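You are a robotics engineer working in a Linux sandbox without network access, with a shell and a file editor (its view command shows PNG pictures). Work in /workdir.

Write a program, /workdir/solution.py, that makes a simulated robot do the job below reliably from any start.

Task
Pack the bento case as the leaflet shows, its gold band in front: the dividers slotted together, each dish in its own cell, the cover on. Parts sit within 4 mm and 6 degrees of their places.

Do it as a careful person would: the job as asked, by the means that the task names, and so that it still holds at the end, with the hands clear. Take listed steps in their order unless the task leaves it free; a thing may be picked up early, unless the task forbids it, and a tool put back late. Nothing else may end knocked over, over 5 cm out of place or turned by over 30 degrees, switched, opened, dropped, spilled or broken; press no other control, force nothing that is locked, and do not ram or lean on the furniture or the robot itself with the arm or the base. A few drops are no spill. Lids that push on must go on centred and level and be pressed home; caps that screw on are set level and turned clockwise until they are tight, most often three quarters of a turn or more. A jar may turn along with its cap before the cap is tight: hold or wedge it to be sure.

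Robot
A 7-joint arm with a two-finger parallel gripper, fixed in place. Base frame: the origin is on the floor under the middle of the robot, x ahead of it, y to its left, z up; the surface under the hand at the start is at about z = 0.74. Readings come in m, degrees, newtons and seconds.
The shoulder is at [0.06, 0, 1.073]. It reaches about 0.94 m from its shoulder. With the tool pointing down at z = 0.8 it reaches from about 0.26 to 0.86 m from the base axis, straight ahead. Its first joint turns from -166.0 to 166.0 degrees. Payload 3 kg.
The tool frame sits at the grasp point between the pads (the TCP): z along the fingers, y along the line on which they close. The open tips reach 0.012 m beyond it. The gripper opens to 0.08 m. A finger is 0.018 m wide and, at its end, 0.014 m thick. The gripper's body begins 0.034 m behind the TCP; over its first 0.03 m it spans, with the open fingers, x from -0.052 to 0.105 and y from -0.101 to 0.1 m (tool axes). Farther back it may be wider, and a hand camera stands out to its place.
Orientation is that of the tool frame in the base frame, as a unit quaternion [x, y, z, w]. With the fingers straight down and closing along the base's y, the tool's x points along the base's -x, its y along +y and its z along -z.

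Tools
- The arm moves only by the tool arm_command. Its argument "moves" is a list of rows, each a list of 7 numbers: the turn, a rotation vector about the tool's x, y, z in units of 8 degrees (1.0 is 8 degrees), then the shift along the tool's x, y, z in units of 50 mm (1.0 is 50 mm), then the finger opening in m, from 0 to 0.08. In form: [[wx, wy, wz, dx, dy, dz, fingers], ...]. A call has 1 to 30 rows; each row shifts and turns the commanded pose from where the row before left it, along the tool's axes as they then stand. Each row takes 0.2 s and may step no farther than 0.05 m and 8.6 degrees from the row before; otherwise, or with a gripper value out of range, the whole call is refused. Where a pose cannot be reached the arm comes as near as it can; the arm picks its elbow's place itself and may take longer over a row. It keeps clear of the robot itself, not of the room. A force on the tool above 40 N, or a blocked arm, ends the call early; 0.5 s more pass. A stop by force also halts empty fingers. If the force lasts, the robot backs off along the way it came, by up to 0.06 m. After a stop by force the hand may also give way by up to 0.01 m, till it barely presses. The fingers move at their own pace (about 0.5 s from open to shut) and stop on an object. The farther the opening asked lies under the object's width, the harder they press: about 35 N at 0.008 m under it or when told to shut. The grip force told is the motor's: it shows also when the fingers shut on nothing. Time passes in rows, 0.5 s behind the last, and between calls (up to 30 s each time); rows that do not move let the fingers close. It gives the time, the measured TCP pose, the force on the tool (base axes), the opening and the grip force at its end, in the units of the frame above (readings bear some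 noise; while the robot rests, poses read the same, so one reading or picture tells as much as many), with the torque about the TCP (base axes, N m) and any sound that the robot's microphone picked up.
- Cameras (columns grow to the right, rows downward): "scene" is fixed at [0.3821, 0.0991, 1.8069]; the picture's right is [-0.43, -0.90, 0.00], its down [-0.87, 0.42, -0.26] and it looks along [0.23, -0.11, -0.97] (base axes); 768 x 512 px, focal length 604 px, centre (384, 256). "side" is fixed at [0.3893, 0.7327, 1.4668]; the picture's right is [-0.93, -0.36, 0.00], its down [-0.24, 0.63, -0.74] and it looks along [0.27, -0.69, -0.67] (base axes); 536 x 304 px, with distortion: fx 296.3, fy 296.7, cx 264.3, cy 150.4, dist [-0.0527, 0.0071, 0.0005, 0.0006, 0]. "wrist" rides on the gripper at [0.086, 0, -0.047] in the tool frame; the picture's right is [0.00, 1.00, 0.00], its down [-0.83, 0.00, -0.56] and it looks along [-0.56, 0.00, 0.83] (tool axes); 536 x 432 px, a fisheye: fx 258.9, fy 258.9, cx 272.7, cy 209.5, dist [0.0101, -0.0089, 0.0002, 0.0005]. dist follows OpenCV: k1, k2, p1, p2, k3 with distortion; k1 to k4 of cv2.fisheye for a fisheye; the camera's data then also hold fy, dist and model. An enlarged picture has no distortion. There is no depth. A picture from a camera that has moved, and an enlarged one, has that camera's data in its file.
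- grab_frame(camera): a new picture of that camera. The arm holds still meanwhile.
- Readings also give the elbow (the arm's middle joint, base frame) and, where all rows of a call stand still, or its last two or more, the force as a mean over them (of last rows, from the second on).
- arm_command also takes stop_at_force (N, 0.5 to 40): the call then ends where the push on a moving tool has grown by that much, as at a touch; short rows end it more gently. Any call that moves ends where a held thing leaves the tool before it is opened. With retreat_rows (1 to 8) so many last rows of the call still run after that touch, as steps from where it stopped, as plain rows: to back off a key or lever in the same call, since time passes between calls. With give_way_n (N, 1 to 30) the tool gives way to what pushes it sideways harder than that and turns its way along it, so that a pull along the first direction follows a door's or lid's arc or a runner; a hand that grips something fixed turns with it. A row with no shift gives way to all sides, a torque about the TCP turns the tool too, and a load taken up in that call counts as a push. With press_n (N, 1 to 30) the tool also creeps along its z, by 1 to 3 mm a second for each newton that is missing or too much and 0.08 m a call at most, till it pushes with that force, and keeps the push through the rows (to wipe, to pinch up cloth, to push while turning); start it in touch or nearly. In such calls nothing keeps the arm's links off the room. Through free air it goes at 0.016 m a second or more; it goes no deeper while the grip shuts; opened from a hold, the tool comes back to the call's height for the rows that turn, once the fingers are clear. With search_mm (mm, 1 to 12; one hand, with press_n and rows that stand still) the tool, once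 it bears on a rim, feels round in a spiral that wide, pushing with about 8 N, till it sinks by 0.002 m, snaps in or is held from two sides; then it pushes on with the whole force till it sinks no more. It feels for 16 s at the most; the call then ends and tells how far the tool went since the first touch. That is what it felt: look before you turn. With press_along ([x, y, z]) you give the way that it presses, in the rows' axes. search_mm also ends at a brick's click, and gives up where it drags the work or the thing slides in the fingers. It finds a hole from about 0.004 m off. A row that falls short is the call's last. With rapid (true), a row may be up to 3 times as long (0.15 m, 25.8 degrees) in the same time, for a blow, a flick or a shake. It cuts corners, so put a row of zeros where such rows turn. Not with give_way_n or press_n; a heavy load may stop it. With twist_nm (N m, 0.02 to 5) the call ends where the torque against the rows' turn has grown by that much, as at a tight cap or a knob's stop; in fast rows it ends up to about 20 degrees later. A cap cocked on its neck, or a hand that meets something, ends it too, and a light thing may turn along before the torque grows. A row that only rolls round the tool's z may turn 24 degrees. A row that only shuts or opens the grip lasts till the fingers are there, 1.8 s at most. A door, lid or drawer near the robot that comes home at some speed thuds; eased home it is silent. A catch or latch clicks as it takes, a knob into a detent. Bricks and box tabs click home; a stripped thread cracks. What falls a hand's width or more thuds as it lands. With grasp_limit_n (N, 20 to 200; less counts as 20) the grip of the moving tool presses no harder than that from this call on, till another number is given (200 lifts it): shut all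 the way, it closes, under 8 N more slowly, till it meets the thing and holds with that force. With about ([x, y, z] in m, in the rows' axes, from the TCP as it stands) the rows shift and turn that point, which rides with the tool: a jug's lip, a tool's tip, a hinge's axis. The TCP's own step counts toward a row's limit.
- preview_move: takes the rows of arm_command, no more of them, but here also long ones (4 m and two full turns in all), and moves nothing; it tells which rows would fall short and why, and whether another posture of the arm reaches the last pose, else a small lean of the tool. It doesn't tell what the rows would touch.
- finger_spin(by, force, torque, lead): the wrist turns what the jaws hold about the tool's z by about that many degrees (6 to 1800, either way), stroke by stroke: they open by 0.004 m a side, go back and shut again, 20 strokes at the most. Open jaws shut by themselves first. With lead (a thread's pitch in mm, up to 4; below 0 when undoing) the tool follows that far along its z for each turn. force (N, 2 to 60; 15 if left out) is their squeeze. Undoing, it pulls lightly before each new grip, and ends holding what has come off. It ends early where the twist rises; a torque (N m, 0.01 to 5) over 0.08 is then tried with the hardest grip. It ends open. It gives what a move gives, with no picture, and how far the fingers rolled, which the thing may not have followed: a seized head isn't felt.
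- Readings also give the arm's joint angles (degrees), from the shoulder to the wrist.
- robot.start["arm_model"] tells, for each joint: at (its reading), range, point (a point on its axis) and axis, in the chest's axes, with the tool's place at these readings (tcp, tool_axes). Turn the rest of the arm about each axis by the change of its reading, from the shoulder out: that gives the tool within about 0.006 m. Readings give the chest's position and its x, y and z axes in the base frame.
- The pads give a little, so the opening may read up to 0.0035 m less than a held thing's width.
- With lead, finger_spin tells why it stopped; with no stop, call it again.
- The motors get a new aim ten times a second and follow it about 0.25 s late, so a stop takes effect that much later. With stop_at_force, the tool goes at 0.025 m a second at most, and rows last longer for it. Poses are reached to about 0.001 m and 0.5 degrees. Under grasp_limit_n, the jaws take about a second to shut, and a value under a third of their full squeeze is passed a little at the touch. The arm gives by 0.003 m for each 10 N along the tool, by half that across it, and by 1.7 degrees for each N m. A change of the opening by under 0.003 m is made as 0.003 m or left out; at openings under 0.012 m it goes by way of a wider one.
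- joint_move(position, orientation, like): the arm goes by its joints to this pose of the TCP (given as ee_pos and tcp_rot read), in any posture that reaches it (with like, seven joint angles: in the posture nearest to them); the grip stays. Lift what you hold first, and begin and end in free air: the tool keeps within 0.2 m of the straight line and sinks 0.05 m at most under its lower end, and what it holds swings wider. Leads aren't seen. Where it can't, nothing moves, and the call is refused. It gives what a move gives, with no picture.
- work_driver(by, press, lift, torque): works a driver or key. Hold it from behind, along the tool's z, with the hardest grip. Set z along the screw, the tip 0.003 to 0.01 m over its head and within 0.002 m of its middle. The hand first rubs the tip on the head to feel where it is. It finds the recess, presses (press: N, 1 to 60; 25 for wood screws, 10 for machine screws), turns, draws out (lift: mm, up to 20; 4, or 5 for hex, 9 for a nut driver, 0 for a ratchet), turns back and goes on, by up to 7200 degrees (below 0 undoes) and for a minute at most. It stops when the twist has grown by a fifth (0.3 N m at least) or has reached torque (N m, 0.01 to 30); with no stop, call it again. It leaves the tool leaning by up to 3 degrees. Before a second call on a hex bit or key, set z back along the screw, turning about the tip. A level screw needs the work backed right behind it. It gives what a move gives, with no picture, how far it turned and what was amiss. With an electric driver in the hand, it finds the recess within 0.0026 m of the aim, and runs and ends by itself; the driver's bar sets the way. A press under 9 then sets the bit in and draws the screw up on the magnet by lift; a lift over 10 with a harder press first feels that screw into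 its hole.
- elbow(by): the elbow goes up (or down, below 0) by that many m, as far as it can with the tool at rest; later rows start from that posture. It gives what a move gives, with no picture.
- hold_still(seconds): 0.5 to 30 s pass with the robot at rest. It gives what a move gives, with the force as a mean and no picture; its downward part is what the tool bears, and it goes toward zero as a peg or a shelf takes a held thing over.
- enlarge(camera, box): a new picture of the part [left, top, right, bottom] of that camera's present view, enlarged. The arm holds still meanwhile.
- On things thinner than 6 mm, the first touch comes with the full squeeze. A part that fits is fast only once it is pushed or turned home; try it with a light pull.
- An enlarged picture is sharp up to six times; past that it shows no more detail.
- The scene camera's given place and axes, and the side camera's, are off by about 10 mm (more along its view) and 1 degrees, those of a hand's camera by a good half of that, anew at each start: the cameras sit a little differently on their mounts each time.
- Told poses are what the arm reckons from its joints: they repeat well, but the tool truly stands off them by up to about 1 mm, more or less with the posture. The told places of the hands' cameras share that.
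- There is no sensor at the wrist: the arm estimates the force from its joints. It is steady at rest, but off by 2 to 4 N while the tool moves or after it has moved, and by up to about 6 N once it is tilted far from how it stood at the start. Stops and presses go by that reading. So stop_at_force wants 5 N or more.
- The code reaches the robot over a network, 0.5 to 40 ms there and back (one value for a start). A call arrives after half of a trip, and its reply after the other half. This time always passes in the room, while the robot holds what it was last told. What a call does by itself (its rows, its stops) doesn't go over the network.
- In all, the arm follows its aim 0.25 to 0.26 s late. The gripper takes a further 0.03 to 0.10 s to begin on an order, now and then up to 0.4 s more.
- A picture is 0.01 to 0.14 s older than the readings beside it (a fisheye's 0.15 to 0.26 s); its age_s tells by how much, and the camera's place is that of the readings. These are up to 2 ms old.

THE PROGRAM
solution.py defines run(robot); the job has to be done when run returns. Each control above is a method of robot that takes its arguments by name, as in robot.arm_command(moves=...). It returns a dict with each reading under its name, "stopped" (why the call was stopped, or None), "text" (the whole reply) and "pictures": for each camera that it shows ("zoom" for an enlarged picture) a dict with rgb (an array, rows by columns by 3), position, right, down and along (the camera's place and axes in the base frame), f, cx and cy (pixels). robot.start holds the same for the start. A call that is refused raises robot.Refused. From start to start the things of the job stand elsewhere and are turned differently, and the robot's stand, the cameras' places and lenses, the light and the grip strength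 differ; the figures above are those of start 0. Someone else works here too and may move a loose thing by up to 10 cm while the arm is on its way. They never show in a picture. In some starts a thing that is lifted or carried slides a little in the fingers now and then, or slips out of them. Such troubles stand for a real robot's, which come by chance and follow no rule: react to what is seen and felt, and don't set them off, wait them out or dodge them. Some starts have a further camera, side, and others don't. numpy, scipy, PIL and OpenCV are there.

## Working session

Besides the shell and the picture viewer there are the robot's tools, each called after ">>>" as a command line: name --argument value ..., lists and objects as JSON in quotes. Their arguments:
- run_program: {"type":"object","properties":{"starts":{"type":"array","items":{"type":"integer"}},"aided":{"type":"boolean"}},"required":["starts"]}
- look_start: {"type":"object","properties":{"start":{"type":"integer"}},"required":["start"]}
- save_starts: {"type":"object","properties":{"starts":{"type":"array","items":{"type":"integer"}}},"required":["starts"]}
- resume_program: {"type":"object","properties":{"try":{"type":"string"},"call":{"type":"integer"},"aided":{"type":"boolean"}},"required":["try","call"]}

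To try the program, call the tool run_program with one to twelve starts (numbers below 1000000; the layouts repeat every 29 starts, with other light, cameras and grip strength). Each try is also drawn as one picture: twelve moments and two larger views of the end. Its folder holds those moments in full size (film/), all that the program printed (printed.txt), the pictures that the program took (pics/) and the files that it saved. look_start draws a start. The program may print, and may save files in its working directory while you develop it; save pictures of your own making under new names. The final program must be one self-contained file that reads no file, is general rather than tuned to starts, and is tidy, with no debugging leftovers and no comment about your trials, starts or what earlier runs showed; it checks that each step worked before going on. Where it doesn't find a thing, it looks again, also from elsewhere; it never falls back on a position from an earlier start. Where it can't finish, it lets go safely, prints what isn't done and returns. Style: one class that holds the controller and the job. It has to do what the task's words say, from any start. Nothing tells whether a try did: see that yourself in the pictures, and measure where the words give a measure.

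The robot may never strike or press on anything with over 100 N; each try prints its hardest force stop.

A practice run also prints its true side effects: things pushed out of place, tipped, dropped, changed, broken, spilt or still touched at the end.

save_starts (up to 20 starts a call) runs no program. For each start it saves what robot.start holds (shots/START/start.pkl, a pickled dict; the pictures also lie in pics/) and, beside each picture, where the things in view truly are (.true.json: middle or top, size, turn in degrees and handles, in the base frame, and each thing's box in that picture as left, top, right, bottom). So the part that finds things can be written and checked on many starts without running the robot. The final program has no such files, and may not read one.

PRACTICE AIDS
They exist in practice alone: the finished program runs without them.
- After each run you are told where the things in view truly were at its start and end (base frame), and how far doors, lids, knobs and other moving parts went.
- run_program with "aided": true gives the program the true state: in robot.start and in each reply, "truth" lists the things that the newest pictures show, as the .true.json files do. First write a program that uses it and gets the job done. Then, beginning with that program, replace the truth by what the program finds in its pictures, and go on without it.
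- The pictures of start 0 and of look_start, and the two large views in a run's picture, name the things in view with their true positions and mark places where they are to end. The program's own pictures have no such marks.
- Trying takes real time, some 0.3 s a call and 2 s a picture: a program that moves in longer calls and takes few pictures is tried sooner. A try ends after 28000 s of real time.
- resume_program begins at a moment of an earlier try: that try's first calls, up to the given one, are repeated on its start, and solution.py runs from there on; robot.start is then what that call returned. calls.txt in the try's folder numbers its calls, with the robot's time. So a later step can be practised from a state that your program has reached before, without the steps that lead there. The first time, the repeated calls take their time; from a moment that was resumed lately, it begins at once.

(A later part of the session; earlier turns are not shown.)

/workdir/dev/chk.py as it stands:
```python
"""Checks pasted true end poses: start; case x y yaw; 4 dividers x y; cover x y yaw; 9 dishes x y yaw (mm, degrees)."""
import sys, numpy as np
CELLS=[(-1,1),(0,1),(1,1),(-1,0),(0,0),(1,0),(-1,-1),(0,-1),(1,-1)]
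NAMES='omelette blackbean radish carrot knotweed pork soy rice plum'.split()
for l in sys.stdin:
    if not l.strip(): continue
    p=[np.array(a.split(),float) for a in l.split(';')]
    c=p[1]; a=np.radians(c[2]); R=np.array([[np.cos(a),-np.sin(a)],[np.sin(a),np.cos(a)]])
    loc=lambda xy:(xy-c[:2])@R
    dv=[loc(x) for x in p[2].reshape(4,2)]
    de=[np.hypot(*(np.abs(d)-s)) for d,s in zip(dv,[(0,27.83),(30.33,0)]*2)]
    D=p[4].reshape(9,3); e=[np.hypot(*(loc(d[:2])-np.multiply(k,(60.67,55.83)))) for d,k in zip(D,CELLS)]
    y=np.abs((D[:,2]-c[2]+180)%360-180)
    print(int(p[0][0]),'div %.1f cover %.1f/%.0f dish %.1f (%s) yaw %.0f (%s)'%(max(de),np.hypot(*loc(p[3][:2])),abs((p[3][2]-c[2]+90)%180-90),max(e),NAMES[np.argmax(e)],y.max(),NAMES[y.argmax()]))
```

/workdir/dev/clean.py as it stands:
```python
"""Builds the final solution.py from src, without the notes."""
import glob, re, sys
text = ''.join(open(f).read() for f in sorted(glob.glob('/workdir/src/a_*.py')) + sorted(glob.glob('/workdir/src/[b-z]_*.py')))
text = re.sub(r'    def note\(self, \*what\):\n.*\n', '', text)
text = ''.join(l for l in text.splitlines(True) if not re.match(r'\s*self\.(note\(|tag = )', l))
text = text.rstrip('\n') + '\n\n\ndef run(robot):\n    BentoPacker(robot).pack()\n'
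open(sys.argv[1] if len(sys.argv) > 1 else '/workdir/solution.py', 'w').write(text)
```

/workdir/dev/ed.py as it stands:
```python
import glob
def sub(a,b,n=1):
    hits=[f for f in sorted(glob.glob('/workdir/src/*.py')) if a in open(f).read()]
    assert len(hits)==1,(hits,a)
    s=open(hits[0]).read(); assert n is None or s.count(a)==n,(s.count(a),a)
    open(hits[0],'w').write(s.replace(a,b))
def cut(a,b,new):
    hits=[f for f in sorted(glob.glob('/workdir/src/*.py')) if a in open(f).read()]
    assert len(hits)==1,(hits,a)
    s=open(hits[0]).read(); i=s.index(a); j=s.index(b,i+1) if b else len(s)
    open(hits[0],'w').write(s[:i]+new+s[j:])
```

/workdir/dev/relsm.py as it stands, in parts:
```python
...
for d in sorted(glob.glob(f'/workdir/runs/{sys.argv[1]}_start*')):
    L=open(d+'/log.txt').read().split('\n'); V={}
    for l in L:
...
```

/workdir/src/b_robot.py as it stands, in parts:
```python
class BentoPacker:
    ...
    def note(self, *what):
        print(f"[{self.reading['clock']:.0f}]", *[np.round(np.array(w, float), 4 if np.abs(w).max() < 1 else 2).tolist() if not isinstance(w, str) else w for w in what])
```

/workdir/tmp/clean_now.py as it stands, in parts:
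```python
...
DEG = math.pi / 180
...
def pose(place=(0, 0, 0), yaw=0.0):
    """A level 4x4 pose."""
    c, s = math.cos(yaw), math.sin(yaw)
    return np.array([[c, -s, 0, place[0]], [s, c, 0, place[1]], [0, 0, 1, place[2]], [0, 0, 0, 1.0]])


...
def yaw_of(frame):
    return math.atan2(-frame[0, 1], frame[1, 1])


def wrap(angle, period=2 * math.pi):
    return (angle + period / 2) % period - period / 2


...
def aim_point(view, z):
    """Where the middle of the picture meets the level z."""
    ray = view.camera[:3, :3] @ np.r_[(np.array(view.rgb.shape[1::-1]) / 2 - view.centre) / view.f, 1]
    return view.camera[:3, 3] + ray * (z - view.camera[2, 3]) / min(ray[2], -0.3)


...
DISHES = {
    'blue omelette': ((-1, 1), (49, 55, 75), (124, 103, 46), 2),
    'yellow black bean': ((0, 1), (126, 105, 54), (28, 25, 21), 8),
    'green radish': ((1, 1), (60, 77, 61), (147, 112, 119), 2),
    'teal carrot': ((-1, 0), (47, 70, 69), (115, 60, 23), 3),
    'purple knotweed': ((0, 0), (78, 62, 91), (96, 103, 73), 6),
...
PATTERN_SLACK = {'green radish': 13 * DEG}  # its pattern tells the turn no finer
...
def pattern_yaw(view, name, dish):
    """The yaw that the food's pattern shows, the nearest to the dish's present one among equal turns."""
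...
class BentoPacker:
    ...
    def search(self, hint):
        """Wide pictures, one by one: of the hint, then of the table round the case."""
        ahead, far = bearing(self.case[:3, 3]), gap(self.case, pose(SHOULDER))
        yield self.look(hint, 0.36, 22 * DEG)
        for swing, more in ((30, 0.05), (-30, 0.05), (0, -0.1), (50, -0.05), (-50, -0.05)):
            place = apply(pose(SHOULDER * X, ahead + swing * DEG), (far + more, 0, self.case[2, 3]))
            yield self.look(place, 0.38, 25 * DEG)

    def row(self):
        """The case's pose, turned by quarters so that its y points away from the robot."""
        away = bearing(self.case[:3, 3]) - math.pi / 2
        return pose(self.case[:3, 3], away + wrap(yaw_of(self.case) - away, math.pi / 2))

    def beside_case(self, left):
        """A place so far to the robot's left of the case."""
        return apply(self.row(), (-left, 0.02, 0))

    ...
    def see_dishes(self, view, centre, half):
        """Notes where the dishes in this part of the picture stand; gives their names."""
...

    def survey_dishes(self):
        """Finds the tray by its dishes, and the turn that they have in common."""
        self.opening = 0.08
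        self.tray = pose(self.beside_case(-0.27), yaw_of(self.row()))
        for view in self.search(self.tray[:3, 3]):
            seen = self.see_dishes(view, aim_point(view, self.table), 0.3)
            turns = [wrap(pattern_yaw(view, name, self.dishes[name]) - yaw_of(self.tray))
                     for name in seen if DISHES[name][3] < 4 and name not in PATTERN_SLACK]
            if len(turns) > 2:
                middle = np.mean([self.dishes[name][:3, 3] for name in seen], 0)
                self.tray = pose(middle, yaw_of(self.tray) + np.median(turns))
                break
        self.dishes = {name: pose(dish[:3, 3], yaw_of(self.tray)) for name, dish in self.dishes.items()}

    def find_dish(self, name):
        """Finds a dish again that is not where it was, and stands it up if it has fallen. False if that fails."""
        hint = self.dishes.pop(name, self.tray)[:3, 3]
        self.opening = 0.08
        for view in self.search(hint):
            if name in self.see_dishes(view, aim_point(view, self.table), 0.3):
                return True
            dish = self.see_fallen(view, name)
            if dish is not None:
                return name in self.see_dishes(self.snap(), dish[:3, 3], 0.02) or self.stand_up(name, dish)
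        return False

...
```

```bash
cd /workdir/dev && PYTHONPATH=. python - <<'E'
from ed import *
cut("    def survey_dishes(self):","    def find_dish(self, name):",'''    def survey_dishes(self):
        """Finds the tray by its dishes, and the turn that they have in common."""
        self.opening = 0.08
        self.tray, turns = pose(self.beside_case(-0.27), yaw_of(self.row())), []
        for view in self.search(self.tray[:3, 3]):
            turns += [wrap(pattern_yaw(view, name, self.dishes[name]) - yaw_of(self.tray))
                      for name in self.see_dishes(view, aim_point(view, self.table), 0.3)
                      if DISHES[name][3] < 4 and name not in PATTERN_SLACK]
            if len(turns) > 2:
                middle = np.mean([dish[:3, 3] for dish in self.dishes.values()], 0)
                self.tray = pose(middle, yaw_of(self.tray) + np.median(turns))
                self.dishes = {name: pose(dish[:3, 3], yaw_of(self.tray)) for name, dish in self.dishes.items()}
                self.note('dishes', len(self.dishes), yaw_of(self.tray) / DEG)
                return
        raise RuntimeError('the dishes are not to be seen')

''')
E
cd /workdir; cat dev/drop3.py; cat src/c_dividers.py | sed -n 1,128p | grep -n "note\|tag"
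```

```text
class Dropper(Rec):
    at = None
    def command(self, rows, **options):
        if self.at is not None and self.holding and len(rows) > 8:
            k, self.at = self.at, None
            self.reading = self.robot.arm_command(moves=[[*map(float, row), 0.0 if i < k else 0.02] for i, row in enumerate(rows[:k + 1])])
            self.opening, self.holding, self.aim, self.aim_is_rough = 0.02, False, self.tool(), True
            self.note('DROPPED', k, self.aim[:3, 3])
            raise self.Slipped
        return super().command(rows, **options)
def run(robot):
    b = Dropper(robot); rng = np.random.default_rng(int(robot.start['ee_pos'][0] * 1e4))
    b.set_out_case(); b.rack = b.beside_case(0.38)
    for n, kind in enumerate(('green', 'green', 'pale', 'pale')):
        b.tag = kind
        try:
            held = b.take_divider(kind)
            b.at = int(rng.integers(3, 6))
            b.over_case(inv(held) if kind == 'green' else pose(yaw=math.pi / 2) @ inv(held))
        except b.Slipped: pass
        except RuntimeError: break
        b.tag = f'wide{n}{kind}'; b.opening = 0.08
        b.look(b.rack, 0.36, 22 * DEG)
        T = [t for t in b._truth if kind in t['name'] and 'divider' in t['name']]
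        print('LIES', kind, [(t['centre'], t['yaw'], t['tilt']) for t in T])
        T = [t for t in T if t['tilt'] > 3 or abs(t['centre'][2] - .761) > .002]
        if T:
            b.tag = f'near{n}{kind}'
            c = np.array(T[0]['centre']) + rng.normal(0, 0.005, 3)
            for turn, pitch in ((-60, 25), (0, 30), (70, 25), (0, 0)):
                b.look(c, 0.26, pitch * DEG, bearing(c) + turn * DEG)
            break
24:            self.note('divider', divider[:3, 3], (six_of(inv(divider) @ grip) * 1e3)[0], math.asin(grip[2, 0]) / DEG)
63:        self.note('level', sunk * 1e3)
76:        self.note('PROUD', proud * 1e3)
88:                self.note('held', (six_of(inv(view.tool @ held) @ divider) * 1e3)[[0, 1, 5]])
105:        self.note('SEATED', support, [(divider - seat)[2] @ (x, 0, 0, 1) * 1e3 for x in (-0.085, 0.085)])
123:            self.tag = kind
```

```bash
cd /workdir && for r in 029 030 031 033 035 036 037 043 044; do for d in runs/${r}_start*; do grep -H -B1 "SLIPPED" $d/log.txt 2>/dev/null | grep SLIPPED | sed "s#runs/##; s#/log.txt##" ; done; done
```

```text
029_start108:[211] SLIPPED [0.5397, -0.3053, 0.8889]
030_start114:[341] SLIPPED [0.7959, 0.2195, 0.8109]
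030_start116:[286] SLIPPED [0.5842, -0.3603, 0.8218]
031_start131:[128] SLIPPED [0.6453, 0.4235, 0.8892]
031_start131:[457] SLIPPED [0.7328, -0.268, 0.89]
033_start136:[330] SLIPPED [0.5805, -0.1762, 0.8901]
033_start138:[383] SLIPPED [0.7031, -0.2883, 0.8902]
033_start139:[373] SLIPPED [0.7626, 0.2347, 0.8116]
033_start139:[458] SLIPPED [0.7699, 0.3147, 0.8902]
033_start140:[131] SLIPPED [0.679, 0.3765, 0.7953]
033_start141:[322] SLIPPED [0.7805, 0.2165, 0.8897]
033_start141:[430] SLIPPED [0.8282, 0.288, 0.8129]
035_start150:[258] SLIPPED [0.5659, -0.3369, 0.8897]
037_start159:[487] SLIPPED [0.6007, 0.1399, 0.8442]
043_start165:[485] SLIPPED [0.6495, 0.1469, 0.8896]
043_start176:[357] SLIPPED [0.7093, -0.0971, 0.8894]
044_start179:[435] SLIPPED [0.6764, -0.4743, 0.8109]
044_start180:[395] SLIPPED [0.6255, -0.5151, 0.8097]
044_start186:[431] SLIPPED [0.7389, -0.3179, 0.8166]
```

```bash
cd /workdir && python dev/clean.py && awk 'length>120' solution.py; python -c "import ast;ast.parse(open('solution.py').read())"; python -m pyflakes solution.py 2>&1 | head; grep -n -i "truth\|note(\|\.tag\|open(\|pickle\|debug\|TODO" solution.py; wc -l solution.py; cp solution.py tmp/clean_045.py; md5sum solution.py
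```

```text
python3.13: No module named pyflakes
1404 solution.py
3e56a67e2dbcc8e860540d9c3aa7e26e  solution.py
```

>>> run_program --starts '[212,213,214,215,216,217,218,219,220,221,222,223]'

```text
start 212: the program ran to its end; ended at 490 s after 342 calls; force stops 0; side effects: none; picture: runs/045_start212/film.png
truly, at the start (base frame, m): bento case middle [0.611, -0.117, 0.756], turned -87.0 degrees; long green divider middle [0.615, 0.293, 0.761], turned -4.0 degrees; short pale divider middle [0.619, 0.347, 0.761], turned -4.0 degrees; long green divider middle [0.613, 0.266, 0.761], turned -4.0 degrees; short pale divider middle [0.617, 0.32, 0.761], turned -4.0 degrees; clear cover middle [0.605, 0.133, 0.79], turned -94.0 degrees; blue omelette dish middle [0.625, -0.458, 0.764], turned -90.0 degrees; yellow black bean dish middle [0.699, -0.302, 0.764], turned -90.0 degrees; green radish dish middle [0.551, -0.38, 0.764], turned -90.0 degrees; teal carrot dish middle [0.699, -0.458, 0.764], turned -90.0 degrees; purple knotweed dish middle [0.551, -0.302, 0.764], turned -90.0 degrees; white pork dish middle [0.699, -0.38, 0.764], turned -90.0 degrees; pink soy bean dish middle [0.551, -0.458, 0.764], turned -90.0 degrees; brown rice dish middle [0.625, -0.302, 0.764], turned -90.0 degrees; orange plum dish middle [0.625, -0.38, 0.764], turned -90.0 degrees; square steel tray middle [0.625, -0.38, 0.75], turned -90.0 degrees
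truly, at the end (base frame, m): bento case middle [0.614, -0.12, 0.756], turned -87.0 degrees; long green divider middle [0.643, -0.118, 0.76], turned 94.0 degrees; short pale divider middle [0.617, -0.15, 0.76], turned 3.0 degrees; long green divider middle [0.587, -0.122, 0.76], turned 93.0 degrees; short pale divider middle [0.613, -0.089, 0.76], turned 3.0 degrees; clear cover middle [0.615, -0.12, 0.789], turned -87.0 degrees; blue omelette dish middle [0.667, -0.056, 0.77], turned -87.0 degrees; yellow black bean dish middle [0.671, -0.117, 0.77], turned -87.0 degrees; green radish dish middle [0.674, -0.177, 0.77], turned -86.0 degrees; teal carrot dish middle [0.612, -0.06, 0.77], turned -87.0 degrees; purple knotweed dish middle [0.615, -0.12, 0.77], turned -86.0 degrees; white pork dish middle [0.618, -0.182, 0.77], turned -87.0 degrees; pink soy bean dish middle [0.555, -0.063, 0.77], turned -87.0 degrees; brown rice dish middle [0.559, -0.124, 0.77], turned -86.0 degrees; orange plum dish middle [0.562, -0.185, 0.77], turned -86.0 degrees; bento leaflet middle [0.868, -0.121, 0.873], turned -89.0 degrees
Done: the bento case is packed.

start 213: the program ran to its end; ended at 489 s after 341 calls; force stops 0; side effects: none; picture: runs/045_start213/film.png
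truly, at the start (base frame, m): bento case middle [0.62, 0.005, 0.756], turned -90.0 degrees; long green divider middle [0.593, 0.403, 0.761], turned 0.0 degrees; short pale divider middle [0.593, 0.457, 0.761], turned 0.0 degrees; long green divider middle [0.593, 0.376, 0.761], turned 0.0 degrees; short pale divider middle [0.593, 0.43, 0.761], turned 0.0 degrees; clear cover middle [0.593, 0.242, 0.79], turned -90.0 degrees; blue omelette dish middle [0.612, -0.375, 0.764], turned -94.0 degrees; yellow black bean dish middle [0.697, -0.224, 0.764], turned -94.0 degrees; green radish dish middle [0.544, -0.292, 0.764], turned -94.0 degrees; teal carrot dish middle [0.686, -0.38, 0.764], turned -94.0 degrees; purple knotweed dish middle [0.549, -0.214, 0.764], turned -94.0 degrees; white pork dish middle [0.691, -0.302, 0.764], turned -94.0 degrees; pink soy bean dish middle [0.539, -0.37, 0.764], turned -94.0 degrees; brown rice dish middle [0.623, -0.219, 0.764], turned -94.0 degrees; orange plum dish middle [0.618, -0.297, 0.764], turned -94.0 degrees; square steel tray middle [0.618, -0.297, 0.75], turned -94.0 degrees
truly, at the end (base frame, m): bento case middle [0.622, 0.002, 0.756], turned -90.0 degrees; long green divider middle [0.594, 0.002, 0.76], turned 90.0 degrees; short pale divider middle [0.622, -0.028, 0.76], turned 0.0 degrees; long green divider middle [0.65, 0.002, 0.76], turned 90.0 degrees; short pale divider middle [0.622, 0.033, 0.76], turned 0.0 degrees; clear cover middle [0.622, 0.003, 0.789], turned -90.0 degrees; blue omelette dish middle [0.679, 0.063, 0.77], turned -90.0 degrees; yellow black bean dish middle [0.678, 0.002, 0.77], turned -90.0 degrees; green radish dish middle [0.678, -0.059, 0.77], turned -89.0 degrees; teal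 carrot dish middle [0.622, 0.063, 0.77], turned -90.0 degrees; purple knotweed dish middle [0.622, 0.002, 0.77], turned -89.0 degrees; white pork dish middle [0.623, -0.059, 0.77], turned -90.0 degrees; pink soy bean dish middle [0.566, 0.063, 0.77], turned -90.0 degrees; brown rice dish middle [0.566, 0.003, 0.77], turned -89.0 degrees; orange plum dish middle [0.567, -0.059, 0.77], turned -90.0 degrees; bento leaflet middle [0.884, -0.01, 0.873], turned -92.0 degrees
Done: the bento case is packed.

start 214: the program ran to its end; ended at 594 s after 405 calls; force stops 0; side effects: none; picture: runs/045_start214/film.png
truly, at the start (base frame, m): bento case middle [0.507, 0.493, 0.756], turned -46.0 degrees; long green divider middle [0.222, 0.782, 0.761], turned 41.0 degrees; short pale divider middle [0.186, 0.823, 0.761], turned 41.0 degrees; long green divider middle [0.24, 0.762, 0.761], turned 41.0 degrees; short pale divider middle [0.204, 0.802, 0.761], turned 41.0 degrees; clear cover middle [0.328, 0.661, 0.79], turned -49.0 degrees; blue omelette dish middle [0.76, 0.255, 0.764], turned -48.0 degrees; yellow black bean dish middle [0.711, 0.421, 0.764], turned -48.0 degrees; green radish dish middle [0.653, 0.264, 0.764], turned -48.0 degrees; teal carrot dish middle [0.815, 0.305, 0.764], turned -48.0 degrees; purple knotweed dish middle [0.601, 0.322, 0.764], turned -48.0 degrees; white pork dish middle [0.763, 0.363, 0.764], turned -48.0 degrees; pink soy bean dish middle [0.705, 0.206, 0.764], turned -48.0 degrees; brown rice dish middle [0.656, 0.372, 0.764], turned -48.0 degrees; orange plum dish middle [0.708, 0.314, 0.764], turned -48.0 degrees
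truly, at the end (base frame, m): bento case middle [0.511, 0.494, 0.756], turned -46.0 degrees; long green divider middle [0.491, 0.474, 0.76], turned 134.0 degrees; short pale divider middle [0.533, 0.473, 0.76], turned 44.0 degrees; long green divider middle [0.532, 0.514, 0.76], turned 134.0 degrees; short pale divider middle [0.49, 0.516, 0.76], turned 44.0 degrees; clear cover middle [0.512, 0.495, 0.789], turned -46.0 degrees; blue omelette dish middle [0.51, 0.577, 0.77], turned -45.0 degrees; yellow black bean dish middle [0.552, 0.533, 0.77], turned -46.0 degrees; green radish dish middle [0.595, 0.489, 0.77], turned -44.0 degrees; teal carrot dish middle [0.468, 0.538, 0.77], turned -46.0 degrees; purple knotweed dish middle [0.512, 0.494, 0.77], turned -46.0 degrees; white pork dish middle [0.554, 0.45, 0.77], turned -47.0 degrees; pink soy bean dish middle [0.428, 0.5, 0.77], turned -48.0 degrees; brown rice dish middle [0.472, 0.455, 0.77], turned -44.0 degrees; orange plum dish middle [0.515, 0.411, 0.77], turned -46.0 degrees; bento leaflet middle [0.709, 0.664, 0.873], turned -46.0 degrees
Done: the bento case is packed.

start 215: the program ran to its end; ended at 503 s after 342 calls; force stops 0; side effects: none; picture: runs/045_start215/film.png
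truly, at the start (base frame, m): bento case middle [0.644, -0.05, 0.756], turned -93.0 degrees; long green divider middle [0.68, 0.354, 0.761], turned 4.0 degrees; short pale divider middle [0.676, 0.408, 0.761], turned 4.0 degrees; long green divider middle [0.682, 0.327, 0.761], turned 4.0 degrees; short pale divider middle [0.678, 0.381, 0.761], turned 4.0 degrees; clear cover middle [0.691, 0.194, 0.79], turned -86.0 degrees; blue omelette dish middle [0.685, -0.412, 0.764], turned -76.0 degrees; yellow black bean dish middle [0.718, -0.243, 0.764], turned -76.0 degrees; green radish dish middle [0.594, -0.354, 0.764], turned -76.0 degrees; teal carrot dish middle [0.756, -0.394, 0.764], turned -76.0 degrees; purple knotweed dish middle [0.575, -0.279, 0.764], turned -76.0 degrees; white pork dish middle [0.737, -0.318, 0.764], turned -76.0 degrees; pink soy bean dish middle [0.613, -0.43, 0.764], turned -76.0 degrees; brown rice dish middle [0.647, -0.261, 0.764], turned -76.0 degrees; orange plum dish middle [0.666, -0.336, 0.764], turned -76.0 degrees; divider board middle [0.686, 0.259, 0.749], turned -86.0 degrees
truly, at the end (base frame, m): bento case middle [0.645, -0.053, 0.756], turned -93.0 degrees; long green divider middle [0.673, -0.054, 0.76], turned 87.0 degrees; short pale divider middle [0.646, -0.022, 0.76], turned -3.0 degrees; long green divider middle [0.617, -0.051, 0.76], turned 87.0 degrees; short pale divider middle [0.644, -0.083, 0.76], turned -3.0 degrees; clear cover middle [0.645, -0.052, 0.789], turned -93.0 degrees; blue omelette dish middle [0.704, 0.005, 0.77], turned -93.0 degrees; yellow black bean dish middle [0.701, -0.056, 0.77], turned -93.0 degrees; green radish dish middle [0.698, -0.117, 0.77], turned -93.0 degrees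; teal carrot dish middle [0.647, 0.009, 0.77], turned -93.0 degrees; purple knotweed dish middle [0.644, -0.053, 0.77], turned -92.0 degrees; white pork dish middle [0.641, -0.113, 0.77], turned -93.0 degrees; pink soy bean dish middle [0.592, 0.011, 0.77], turned -93.0 degrees; brown rice dish middle [0.589, -0.05, 0.77], turned -93.0 degrees; orange plum dish middle [0.586, -0.111, 0.77], turned -93.0 degrees; bento leaflet middle [0.935, -0.055, 0.873], turned -90.0 degrees
Done: the bento case is packed.

start 216: the program ran to its end; ended at 533 s after 367 calls; force stops 0; side effects: none; picture: runs/045_start216/film.png
truly, at the start (base frame, m): bento case middle [0.561, 0.397, 0.756], turned -50.0 degrees; long green divider middle [0.285, 0.699, 0.761], turned 46.0 degrees; short pale divider middle [0.246, 0.736, 0.761], turned 46.0 degrees; long green divider middle [0.305, 0.68, 0.761], turned 46.0 degrees; short pale divider middle [0.265, 0.717, 0.761], turned 46.0 degrees; clear cover middle [0.402, 0.588, 0.79], turned -44.0 degrees; blue omelette dish middle [0.833, 0.178, 0.764], turned -43.0 degrees; yellow black bean dish middle [0.77, 0.338, 0.764], turned -43.0 degrees; green radish dish middle [0.726, 0.177, 0.764], turned -43.0 degrees; teal carrot dish middle [0.884, 0.232, 0.764], turned -43.0 degrees; purple knotweed dish middle [0.669, 0.23, 0.764], turned -43.0 degrees; white pork dish middle [0.827, 0.285, 0.764], turned -43.0 degrees; pink soy bean dish middle [0.783, 0.124, 0.764], turned -43.0 degrees; brown rice dish middle [0.719, 0.284, 0.764], turned -43.0 degrees; orange plum dish middle [0.776, 0.231, 0.764], turned -43.0 degrees; divider board middle [0.355, 0.633, 0.749], turned -44.0 degrees
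truly, at the end (base frame, m): bento case middle [0.565, 0.399, 0.756], turned -50.0 degrees; long green divider middle [0.543, 0.381, 0.76], turned 129.0 degrees; short pale divider middle [0.545, 0.423, 0.76], turned 40.0 degrees; long green divider middle [0.587, 0.417, 0.76], turned 130.0 degrees; short pale divider middle [0.584, 0.376, 0.76], turned 40.0 degrees; clear cover middle [0.565, 0.4, 0.789], turned -50.0 degrees; blue omelette dish middle [0.571, 0.482, 0.77], turned -50.0 degrees; yellow black bean dish middle [0.608, 0.435, 0.77], turned -51.0 degrees; green radish dish middle [0.647, 0.388, 0.77], turned -49.0 degrees; teal carrot dish middle [0.527, 0.446, 0.77], turned -50.0 degrees; purple knotweed dish middle [0.565, 0.4, 0.77], turned -51.0 degrees; white pork dish middle [0.604, 0.351, 0.77], turned -50.0 degrees; pink soy bean dish middle [0.483, 0.41, 0.77], turned -51.0 degrees; brown rice dish middle [0.522, 0.364, 0.77], turned -50.0 degrees; orange plum dish middle [0.561, 0.316, 0.77], turned -50.0 degrees; bento leaflet middle [0.742, 0.663, 0.873], turned -52.0 degrees
Done: the bento case is packed.

start 217: the program ran to its end; ended at 511 s after 353 calls; force stops 0; side effects: none; picture: runs/045_start217/film.png
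truly, at the start (base frame, m): bento case middle [0.587, -0.107, 0.756], turned -91.0 degrees; long green divider middle [0.586, 0.301, 0.761], turned 5.0 degrees; short pale divider middle [0.581, 0.354, 0.761], turned 5.0 degrees; long green divider middle [0.588, 0.274, 0.761], turned 5.0 degrees; short pale divider middle [0.583, 0.327, 0.761], turned 5.0 degrees; clear cover middle [0.6, 0.14, 0.79], turned -85.0 degrees; blue omelette dish middle [0.609, -0.461, 0.764], turned -84.0 degrees; yellow black bean dish middle [0.667, -0.299, 0.764], turned -84.0 degrees; green radish dish middle [0.528, -0.391, 0.764], turned -84.0 degrees; teal carrot dish middle [0.683, -0.454, 0.764], turned -84.0 degrees; purple knotweed dish middle [0.52, -0.314, 0.764], turned -84.0 degrees; white pork dish middle [0.675, -0.376, 0.764], turned -84.0 degrees; pink soy bean dish middle [0.536, -0.469, 0.764], turned -84.0 degrees; brown rice dish middle [0.593, -0.306, 0.764], turned -84.0 degrees; orange plum dish middle [0.601, -0.384, 0.764], turned -84.0 degrees; divider board middle [0.594, 0.205, 0.749], turned -85.0 degrees
truly, at the end (base frame, m): bento case middle [0.588, -0.108, 0.756], turned -92.0 degrees; long green divider middle [0.56, -0.107, 0.76], turned 88.0 degrees; short pale divider middle [0.587, -0.138, 0.76], turned -2.0 degrees; long green divider middle [0.616, -0.108, 0.76], turned 88.0 degrees; short pale divider middle [0.589, -0.077, 0.76], turned -2.0 degrees; clear cover middle [0.587, -0.108, 0.789], turned -92.0 degrees; blue omelette dish middle [0.647, -0.048, 0.77], turned -92.0 degrees; yellow black bean dish middle [0.644, -0.11, 0.77], turned -92.0 degrees; green radish dish middle [0.643, -0.171, 0.77], turned -92.0 degrees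; teal carrot dish middle [0.589, -0.047, 0.77], turned -92.0 degrees; purple knotweed dish middle [0.588, -0.108, 0.77], turned -91.0 degrees; white pork dish middle [0.585, -0.17, 0.77], turned -92.0 degrees; pink soy bean dish middle [0.533, -0.046, 0.77], turned -91.0 degrees; brown rice dish middle [0.532, -0.107, 0.77], turned -91.0 degrees; orange plum dish middle [0.529, -0.168, 0.77], turned -91.0 degrees; bento leaflet middle [0.888, -0.074, 0.873], turned -85.0 degrees
Done: the bento case is packed.

start 218: the program ran to its end; ended at 496 s after 343 calls; force stops 0; side effects: none; picture: runs/045_start218/film.png
truly, at the start (base frame, m): bento case middle [0.655, -0.005, 0.756], turned -90.0 degrees; long green divider middle [0.655, 0.399, 0.761], turned -3.0 degrees; short pale divider middle [0.658, 0.453, 0.761], turned -3.0 degrees; long green divider middle [0.653, 0.372, 0.761], turned -3.0 degrees; short pale divider middle [0.656, 0.426, 0.761], turned -3.0 degrees; clear cover middle [0.646, 0.238, 0.79], turned -93.0 degrees; blue omelette dish middle [0.658, -0.356, 0.764], turned -98.0 degrees; yellow black bean dish middle [0.753, -0.212, 0.764], turned -98.0 degrees; green radish dish middle [0.596, -0.269, 0.764], turned -98.0 degrees; teal carrot dish middle [0.732, -0.366, 0.764], turned -98.0 degrees; purple knotweed dish middle [0.606, -0.192, 0.764], turned -98.0 degrees; white pork dish middle [0.742, -0.289, 0.764], turned -98.0 degrees; pink soy bean dish middle [0.585, -0.346, 0.764], turned -98.0 degrees; brown rice dish middle [0.68, -0.202, 0.764], turned -98.0 degrees; orange plum dish middle [0.669, -0.279, 0.764], turned -98.0 degrees; square steel tray middle [0.669, -0.279, 0.75], turned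 -98.0 degrees
truly, at the end (base frame, m): bento case middle [0.657, -0.007, 0.756], turned -90.0 degrees; long green divider middle [0.629, -0.008, 0.76], turned 90.0 degrees; short pale divider middle [0.657, -0.038, 0.76], turned 0.0 degrees; long green divider middle [0.685, -0.007, 0.76], turned 90.0 degrees; short pale divider middle [0.658, 0.024, 0.76], turned 0.0 degrees; clear cover middle [0.658, -0.007, 0.789], turned -90.0 degrees; blue omelette dish middle [0.714, 0.054, 0.77], turned -90.0 degrees; yellow black bean dish middle [0.714, -0.007, 0.77], turned -91.0 degrees; green radish dish middle [0.714, -0.069, 0.77], turned -90.0 degrees; teal carrot dish middle [0.657, 0.055, 0.77], turned -90.0 degrees; purple knotweed dish middle [0.658, -0.007, 0.77], turned -89.0 degrees; white pork dish middle [0.657, -0.069, 0.77], turned -91.0 degrees; pink soy bean dish middle [0.601, 0.053, 0.77], turned -91.0 degrees; brown rice dish middle [0.602, -0.008, 0.77], turned -89.0 degrees; orange plum dish middle [0.601, -0.069, 0.77], turned -90.0 degrees; bento leaflet middle [0.931, -0.033, 0.873], turned -91.0 degrees
Done: the bento case is packed.

start 219: the program ran to its end; ended at 623 s after 409 calls; force stops 0; side effects: none; picture: runs/045_start219/film.png
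truly, at the start (base frame, m): bento case middle [0.622, -0.019, 0.756], turned 86.0 degrees; long green divider middle [0.61, 0.394, 0.761], turned 8.0 degrees; short pale divider middle [0.602, 0.447, 0.761], turned 8.0 degrees; long green divider middle [0.614, 0.367, 0.761], turned 8.0 degrees; short pale divider middle [0.606, 0.421, 0.761], turned 8.0 degrees; clear cover middle [0.634, 0.235, 0.79], turned -82.0 degrees; blue omelette dish middle [0.613, -0.364, 0.764], turned -89.0 degrees; yellow black bean dish middle [0.684, -0.206, 0.764], turned -89.0 degrees; green radish dish middle [0.538, -0.287, 0.764], turned -89.0 degrees; teal carrot dish middle [0.687, -0.362, 0.764], turned -89.0 degrees; purple knotweed dish middle [0.536, -0.209, 0.764], turned -89.0 degrees; white pork dish middle [0.686, -0.284, 0.764], turned -89.0 degrees; pink soy bean dish middle [0.539, -0.365, 0.764], turned -89.0 degrees; brown rice dish middle [0.61, -0.208, 0.764], turned -89.0 degrees; orange plum dish middle [0.612, -0.286, 0.764], turned -89.0 degrees; square steel tray middle [0.612, -0.286, 0.75], turned -89.0 degrees
truly, at the end (base frame, m): bento case middle [0.627, -0.022, 0.756], turned -95.0 degrees; long green divider middle [0.6, -0.02, 0.76], turned 85.0 degrees; short pale divider middle [0.63, 0.009, 0.76], turned -5.0 degrees; long green divider middle [0.656, -0.025, 0.76], turned 85.0 degrees; short pale divider middle [0.626, -0.052, 0.76], turned -5.0 degrees; clear cover middle [0.628, -0.022, 0.789], turned -95.0 degrees; blue omelette dish middle [0.689, 0.034, 0.77], turned -96.0 degrees; yellow black bean dish middle [0.684, -0.028, 0.77], turned -95.0 degrees; green radish dish middle [0.678, -0.088, 0.77], turned -95.0 degrees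; teal carrot dish middle [0.634, 0.038, 0.77], turned -94.0 degrees; purple knotweed dish middle [0.628, -0.021, 0.77], turned -95.0 degrees; white pork dish middle [0.622, -0.084, 0.77], turned -96.0 degrees; pink soy bean dish middle [0.577, 0.043, 0.77], turned -95.0 degrees; brown rice dish middle [0.572, -0.018, 0.77], turned -94.0 degrees; orange plum dish middle [0.567, -0.078, 0.77], turned -96.0 degrees; bento leaflet middle [0.886, 0.024, 0.873], turned -93.0 degrees
Done: the bento case is packed.

start 220: the program ran to its end; ended at 529 s after 357 calls; force stops 0; side effects: none; picture: runs/045_start220/film.png
truly, at the start (base frame, m): bento case middle [0.538, 0.445, 0.756], turned -46.0 degrees; long green divider middle [0.256, 0.755, 0.761], turned 37.0 degrees; short pale divider middle [0.223, 0.797, 0.761], turned 37.0 degrees; long green divider middle [0.273, 0.733, 0.761], turned 37.0 degrees; short pale divider middle [0.24, 0.776, 0.761], turned 37.0 degrees; clear cover middle [0.354, 0.627, 0.79], turned -53.0 degrees; blue omelette dish middle [0.787, 0.194, 0.764], turned -52.0 degrees; yellow black bean dish middle [0.748, 0.362, 0.764], turned -52.0 degrees; green radish dish middle [0.68, 0.21, 0.764], turned -52.0 degrees; teal carrot dish middle [0.845, 0.24, 0.764], turned -52.0 degrees; purple knotweed dish middle [0.632, 0.271, 0.764], turned -52.0 degrees; white pork dish middle [0.797, 0.301, 0.764], turned -52.0 degrees; pink soy bean dish middle [0.729, 0.148, 0.764], turned -52.0 degrees; brown rice dish middle [0.69, 0.317, 0.764], turned -52.0 degrees; orange plum dish middle [0.738, 0.255, 0.764], turned -52.0 degrees; square steel tray middle [0.738, 0.255, 0.75], turned -52.0 degrees
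truly, at the end (base frame, m): bento case middle [0.542, 0.444, 0.756], turned -46.0 degrees; long green divider middle [0.521, 0.424, 0.76], turned 134.0 degrees; short pale divider middle [0.562, 0.422, 0.76], turned 44.0 degrees; long green divider middle [0.561, 0.463, 0.76], turned 134.0 degrees; short pale divider middle [0.52, 0.466, 0.76], turned 44.0 degrees; clear cover middle [0.541, 0.444, 0.789], turned -46.0 degrees; blue omelette dish middle [0.54, 0.527, 0.77], turned -47.0 degrees; yellow black bean dish middle [0.583, 0.483, 0.77], turned -46.0 degrees; green radish dish middle [0.625, 0.439, 0.77], turned -46.0 degrees; teal carrot dish middle [0.499, 0.487, 0.77], turned -45.0 degrees; purple knotweed dish middle [0.542, 0.443, 0.77], turned -46.0 degrees; white pork dish middle [0.585, 0.4, 0.77], turned -46.0 degrees; pink soy bean dish middle [0.46, 0.448, 0.77], turned -46.0 degrees; brown rice dish middle [0.503, 0.405, 0.77], turned -45.0 degrees; orange plum dish middle [0.545, 0.361, 0.77], turned -46.0 degrees; bento leaflet middle [0.724, 0.684, 0.873], turned -39.0 degrees
Done: the bento case is packed.

start 221: the program ran to its end; ended at 503 s after 353 calls; force stops 0; side effects: none; picture: runs/045_start221/film.png
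truly, at the start (base frame, m): bento case middle [0.631, -0.014, 0.756], turned -92.0 degrees; long green divider middle [0.697, 0.401, 0.761], turned -8.0 degrees; short pale divider middle [0.705, 0.455, 0.761], turned -8.0 degrees; long green divider middle [0.693, 0.374, 0.761], turned -8.0 degrees; short pale divider middle [0.701, 0.428, 0.761], turned -8.0 degrees; clear cover middle [0.674, 0.242, 0.79], turned -98.0 degrees; blue omelette dish middle [0.663, -0.373, 0.764], turned -95.0 degrees; yellow black bean dish middle [0.749, -0.224, 0.764], turned -95.0 degrees; green radish dish middle [0.595, -0.289, 0.764], turned -95.0 degrees; teal carrot dish middle [0.736, -0.379, 0.764], turned -95.0 degrees; purple knotweed dish middle [0.602, -0.211, 0.764], turned -95.0 degrees; white pork dish middle [0.743, -0.301, 0.764], turned -95.0 degrees; pink soy bean dish middle [0.589, -0.367, 0.764], turned -95.0 degrees; brown rice dish middle [0.676, -0.217, 0.764], turned -95.0 degrees; orange plum dish middle [0.669, -0.295, 0.764], turned -95.0 degrees
truly, at the end (base frame, m): bento case middle [0.631, -0.016, 0.756], turned -92.0 degrees; long green divider middle [0.603, -0.014, 0.76], turned 88.0 degrees; short pale divider middle [0.63, -0.046, 0.76], turned -2.0 degrees; long green divider middle [0.659, -0.017, 0.76], turned 88.0 degrees; short pale divider middle [0.633, 0.015, 0.76], turned -2.0 degrees; clear cover middle [0.632, -0.015, 0.789], turned -93.0 degrees; blue omelette dish middle [0.69, 0.043, 0.77], turned -92.0 degrees; yellow black bean dish middle [0.687, -0.017, 0.77], turned -93.0 degrees; green radish dish middle [0.685, -0.08, 0.77], turned -92.0 degrees; teal carrot dish middle [0.634, 0.046, 0.77], turned -92.0 degrees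; purple knotweed dish middle [0.631, -0.016, 0.77], turned -92.0 degrees; white pork dish middle [0.629, -0.076, 0.77], turned -94.0 degrees; pink soy bean dish middle [0.577, 0.047, 0.77], turned -93.0 degrees; brown rice dish middle [0.576, -0.013, 0.77], turned -92.0 degrees; orange plum dish middle [0.573, -0.075, 0.77], turned -92.0 degrees; bento leaflet middle [0.942, -0.028, 0.873], turned -90.0 degrees
Done: the bento case is packed.

start 222: the program ran to its end; ended at 503 s after 341 calls; force stops 0; side effects: none; picture: runs/045_start222/film.png
truly, at the start (base frame, m): bento case middle [0.655, -0.055, 0.756], turned -90.0 degrees; long green divider middle [0.648, 0.353, 0.761], turned 9.0 degrees; short pale divider middle [0.64, 0.406, 0.761], turned 9.0 degrees; long green divider middle [0.653, 0.326, 0.761], turned 9.0 degrees; short pale divider middle [0.644, 0.38, 0.761], turned 9.0 degrees; clear cover middle [0.675, 0.194, 0.79], turned -81.0 degrees; blue omelette dish middle [0.666, -0.409, 0.764], turned -99.0 degrees; yellow black bean dish middle [0.763, -0.267, 0.764], turned -99.0 degrees; green radish dish middle [0.605, -0.321, 0.764], turned -99.0 degrees; teal carrot dish middle [0.739, -0.421, 0.764], turned -99.0 degrees; purple knotweed dish middle [0.617, -0.244, 0.764], turned -99.0 degrees; white pork dish middle [0.751, -0.344, 0.764], turned -99.0 degrees; pink soy bean dish middle [0.593, -0.398, 0.764], turned -99.0 degrees; brown rice dish middle [0.69, -0.255, 0.764], turned -99.0 degrees; orange plum dish middle [0.678, -0.332, 0.764], turned -99.0 degrees; square steel tray middle [0.678, -0.332, 0.75], turned -99.0 degrees
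truly, at the end (base frame, m): bento case middle [0.658, -0.058, 0.756], turned -90.0 degrees; long green divider middle [0.629, -0.058, 0.76], turned 90.0 degrees; short pale divider middle [0.657, -0.088, 0.76], turned 0.0 degrees; long green divider middle [0.686, -0.058, 0.76], turned 90.0 degrees; short pale divider middle [0.658, -0.027, 0.76], turned 0.0 degrees; clear cover middle [0.657, -0.058, 0.789], turned -91.0 degrees; blue omelette dish middle [0.715, 0.003, 0.77], turned -91.0 degrees; yellow black bean dish middle [0.715, -0.058, 0.77], turned -91.0 degrees; green radish dish middle [0.715, -0.12, 0.77], turned -89.0 degrees; teal carrot dish middle [0.658, 0.002, 0.77], turned -90.0 degrees; purple knotweed dish middle [0.659, -0.058, 0.77], turned -90.0 degrees; white pork dish middle [0.657, -0.119, 0.77], turned -91.0 degrees; pink soy bean dish middle [0.603, 0.003, 0.77], turned -90.0 degrees; brown rice dish middle [0.602, -0.058, 0.77], turned -90.0 degrees; orange plum dish middle [0.601, -0.119, 0.77], turned -90.0 degrees; bento leaflet middle [0.935, -0.055, 0.873], turned -90.0 degrees
Done: the bento case is packed.

start 223: the program ran to its end; ended at 537 s after 377 calls; force stops 0; side effects: none; picture: runs/045_start223/film.png
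truly, at the start (base frame, m): bento case middle [0.641, -0.118, 0.756], turned -95.0 degrees; long green divider middle [0.695, 0.304, 0.761], turned -4.0 degrees; short pale divider middle [0.698, 0.358, 0.761], turned -4.0 degrees; long green divider middle [0.693, 0.277, 0.761], turned -4.0 degrees; short pale divider middle [0.696, 0.331, 0.761], turned -4.0 degrees; clear cover middle [0.666, 0.153, 0.79], turned 83.0 degrees; blue omelette dish middle [0.662, -0.465, 0.764], turned -90.0 degrees; yellow black bean dish middle [0.736, -0.309, 0.764], turned -90.0 degrees; green radish dish middle [0.588, -0.387, 0.764], turned -90.0 degrees; teal carrot dish middle [0.736, -0.465, 0.764], turned -90.0 degrees; purple knotweed dish middle [0.588, -0.309, 0.764], turned -90.0 degrees; white pork dish middle [0.736, -0.387, 0.764], turned -90.0 degrees; pink soy bean dish middle [0.588, -0.465, 0.764], turned -90.0 degrees; brown rice dish middle [0.662, -0.309, 0.764], turned -90.0 degrees; orange plum dish middle [0.662, -0.387, 0.764], turned -90.0 degrees
truly, at the end (base frame, m): bento case middle [0.641, -0.121, 0.756], turned -95.0 degrees; long green divider middle [0.614, -0.118, 0.76], turned 85.0 degrees; short pale divider middle [0.639, -0.151, 0.76], turned -5.0 degrees; long green divider middle [0.67, -0.123, 0.76], turned 85.0 degrees; short pale divider middle [0.645, -0.09, 0.76], turned -5.0 degrees; clear cover middle [0.642, -0.121, 0.789], turned 85.0 degrees; blue omelette dish middle [0.703, -0.065, 0.77], turned -95.0 degrees; yellow black bean dish middle [0.698, -0.126, 0.77], turned -96.0 degrees; green radish dish middle [0.693, -0.187, 0.77], turned -95.0 degrees; teal carrot dish middle [0.647, -0.061, 0.77], turned -95.0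 degrees; purple knotweed dish middle [0.641, -0.121, 0.77], turned -95.0 degrees; white pork dish middle [0.636, -0.182, 0.77], turned -94.0 degrees; pink soy bean dish middle [0.591, -0.055, 0.77], turned -95.0 degrees; brown rice dish middle [0.586, -0.116, 0.77], turned -95.0 degrees; orange plum dish middle [0.58, -0.177, 0.77], turned -95.0 degrees; bento leaflet middle [0.938, -0.072, 0.873], turned -88.0 degrees
Done: the bento case is packed.
```

```bash
cd /workdir && python dev/chk.py <<EOF
212;614 -120 -87;643 -118 617 -150 587 -122 613 -89;615 -120 -87;667 -56 -87 671 -117 -87 674 -177 -86 612 -60 -87 615 -120 -86 618 -182 -87 555 -63 -87 559 -124 -86 562 -185 -86
213;622 2 -90;594 2 622 -28 650 2 622 33;622 3 -90;679 63 -90 678 2 -90 678 -59 -89 622 63 -90 622 2 -89 623 -59 -90 566 63 -90 566 3 -89 567 -59 -90
214;511 494 -46;491 474 533 473 532 514 490 516;512 495 -46;510 577 -45 552 533 -46 595 489 -44 468 538 -46 512 494 -46 554 450 -47 428 500 -48 472 455 -44 515 411 -46
215;645 -53 -93;673 -54 646 -22 617 -51 644 -83;645 -52 -93;704 5 -93 701 -56 -93 698 -117 -93 647 9 -93 644 -53 -92 641 -113 -93 592 11 -93 589 -50 -93 586 -111 -93
216;565 399 -50;543 381 545 423 587 417 584 376;565 400 -50;571 482 -50 608 435 -51 647 388 -49 527 446 -50 565 400 -51 604 351 -50 483 410 -51 522 364 -50 561 316 -50
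217;588 -108 -92;560 -107 587 -138 616 -108 589 -77;587 -108 -92;647 -48 -92 644 -110 -92 643 -171 -92 589 -47 -92 588 -108 -91 585 -170 -92 533 -46 -91 532 -107 -91 529 -168 -91
218;657 -7 -90;629 -8 657 -38 685 -7 658 24;658 -7 -90;714 54 -90 714 -7 -91 714 -69 -90 657 55 -90 658 -7 -89 657 -69 -91 601 53 -91 602 -8 -89 601 -69 -90
219;627 -22 -95;600 -20 630 9 656 -25 626 -52;628 -22 -95;689 34 -96 684 -28 -95 678 -88 -95 634 38 -94 628 -21 -95 622 -84 -96 577 43 -95 572 -18 -94 567 -78 -96
220;542 444 -46;521 424 562 422 561 463 520 466;541 444 -46;540 527 -47 583 483 -46 625 439 -46 499 487 -45 542 443 -46 585 400 -46 460 448 -46 503 405 -45 545 361 -46
221;631 -16 -92;603 -14 630 -46 659 -17 633 15;632 -15 -93;690 43 -92 687 -17 -93 685 -80 -92 634 46 -92 631 -16 -92 629 -76 -94 577 47 -93 576 -13 -92 573 -75 -92
222;658 -58 -90;629 -58 657 -88 686 -58 658 -27;657 -58 -91;715 3 -91 715 -58 -91 715 -120 -89 658 2 -90 659 -58 -90 657 -119 -91 603 3 -90 602 -58 -90 601 -119 -90
223;641 -121 -95;614 -118 639 -151 670 -123 645 -90;642 -121 85;703 -65 -95 698 -126 -96 693 -187 -95 647 -61 -95 641 -121 -95 636 -182 -94 591 -55 -95 586 -116 -95 580 -177 -95
EOF
for d in runs/045_start*; do echo "$d $(cat $d/printed.txt | tail -2 | tr '\n' ' ')"; done; head -5 runs/045_start214/calls.txt; grep -c . runs/045_start214/calls.txt
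```

```text
212 div 1.4 cover 1.0/0 dish 1.6 (pork) yaw 1 (radish)
213 div 0.7 cover 1.0/0 dish 1.2 (omelette) yaw 1 (radish)
214 div 1.2 cover 1.4/0 dish 2.1 (plum) yaw 2 (radish)
215 div 0.9 cover 1.0/0 dish 1.8 (carrot) yaw 1 (knotweed)
216 div 0.9 cover 1.0/0 dish 2.3 (omelette) yaw 1 (blackbean)
217 div 1.0 cover 1.0/0 dish 1.7 (omelette) yaw 1 (knotweed)
218 div 1.2 cover 1.0/0 dish 1.8 (radish) yaw 1 (blackbean)
219 div 1.7 cover 1.0/0 dish 1.8 (blackbean) yaw 1 (omelette)
220 div 1.2 cover 1.0/0 dish 1.2 (rice) yaw 1 (omelette)
221 div 1.2 cover 1.4/1 dish 1.6 (carrot) yaw 2 (pork)
222 div 1.2 cover 1.0/1 dish 1.8 (radish) yaw 1 (omelette)
223 div 1.6 cover 1.0/0 dish 1.8 (radish) yaw 1 (blackbean)
runs/045_start212 Done: the bento case is packed. 
runs/045_start213 Done: the bento case is packed. 
runs/045_start214 Done: the bento case is packed. 
runs/045_start215 Done: the bento case is packed. 
runs/045_start216 Done: the bento case is packed. 
runs/045_start217 Done: the bento case is packed. 
runs/045_start218 Done: the bento case is packed. 
runs/045_start219 Done: the bento case is packed. 
runs/045_start220 Done: the bento case is packed. 
runs/045_start221 Done: the bento case is packed. 
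runs/045_start222 Done: the bento case is packed. 
runs/045_start223 Done: the bento case is packed. 
1 0.1 s enlarge
2 0.1 s enlarge
3 4.8 s joint_move
4 6.3 s hold_still
5 6.3 s enlarge
405
```

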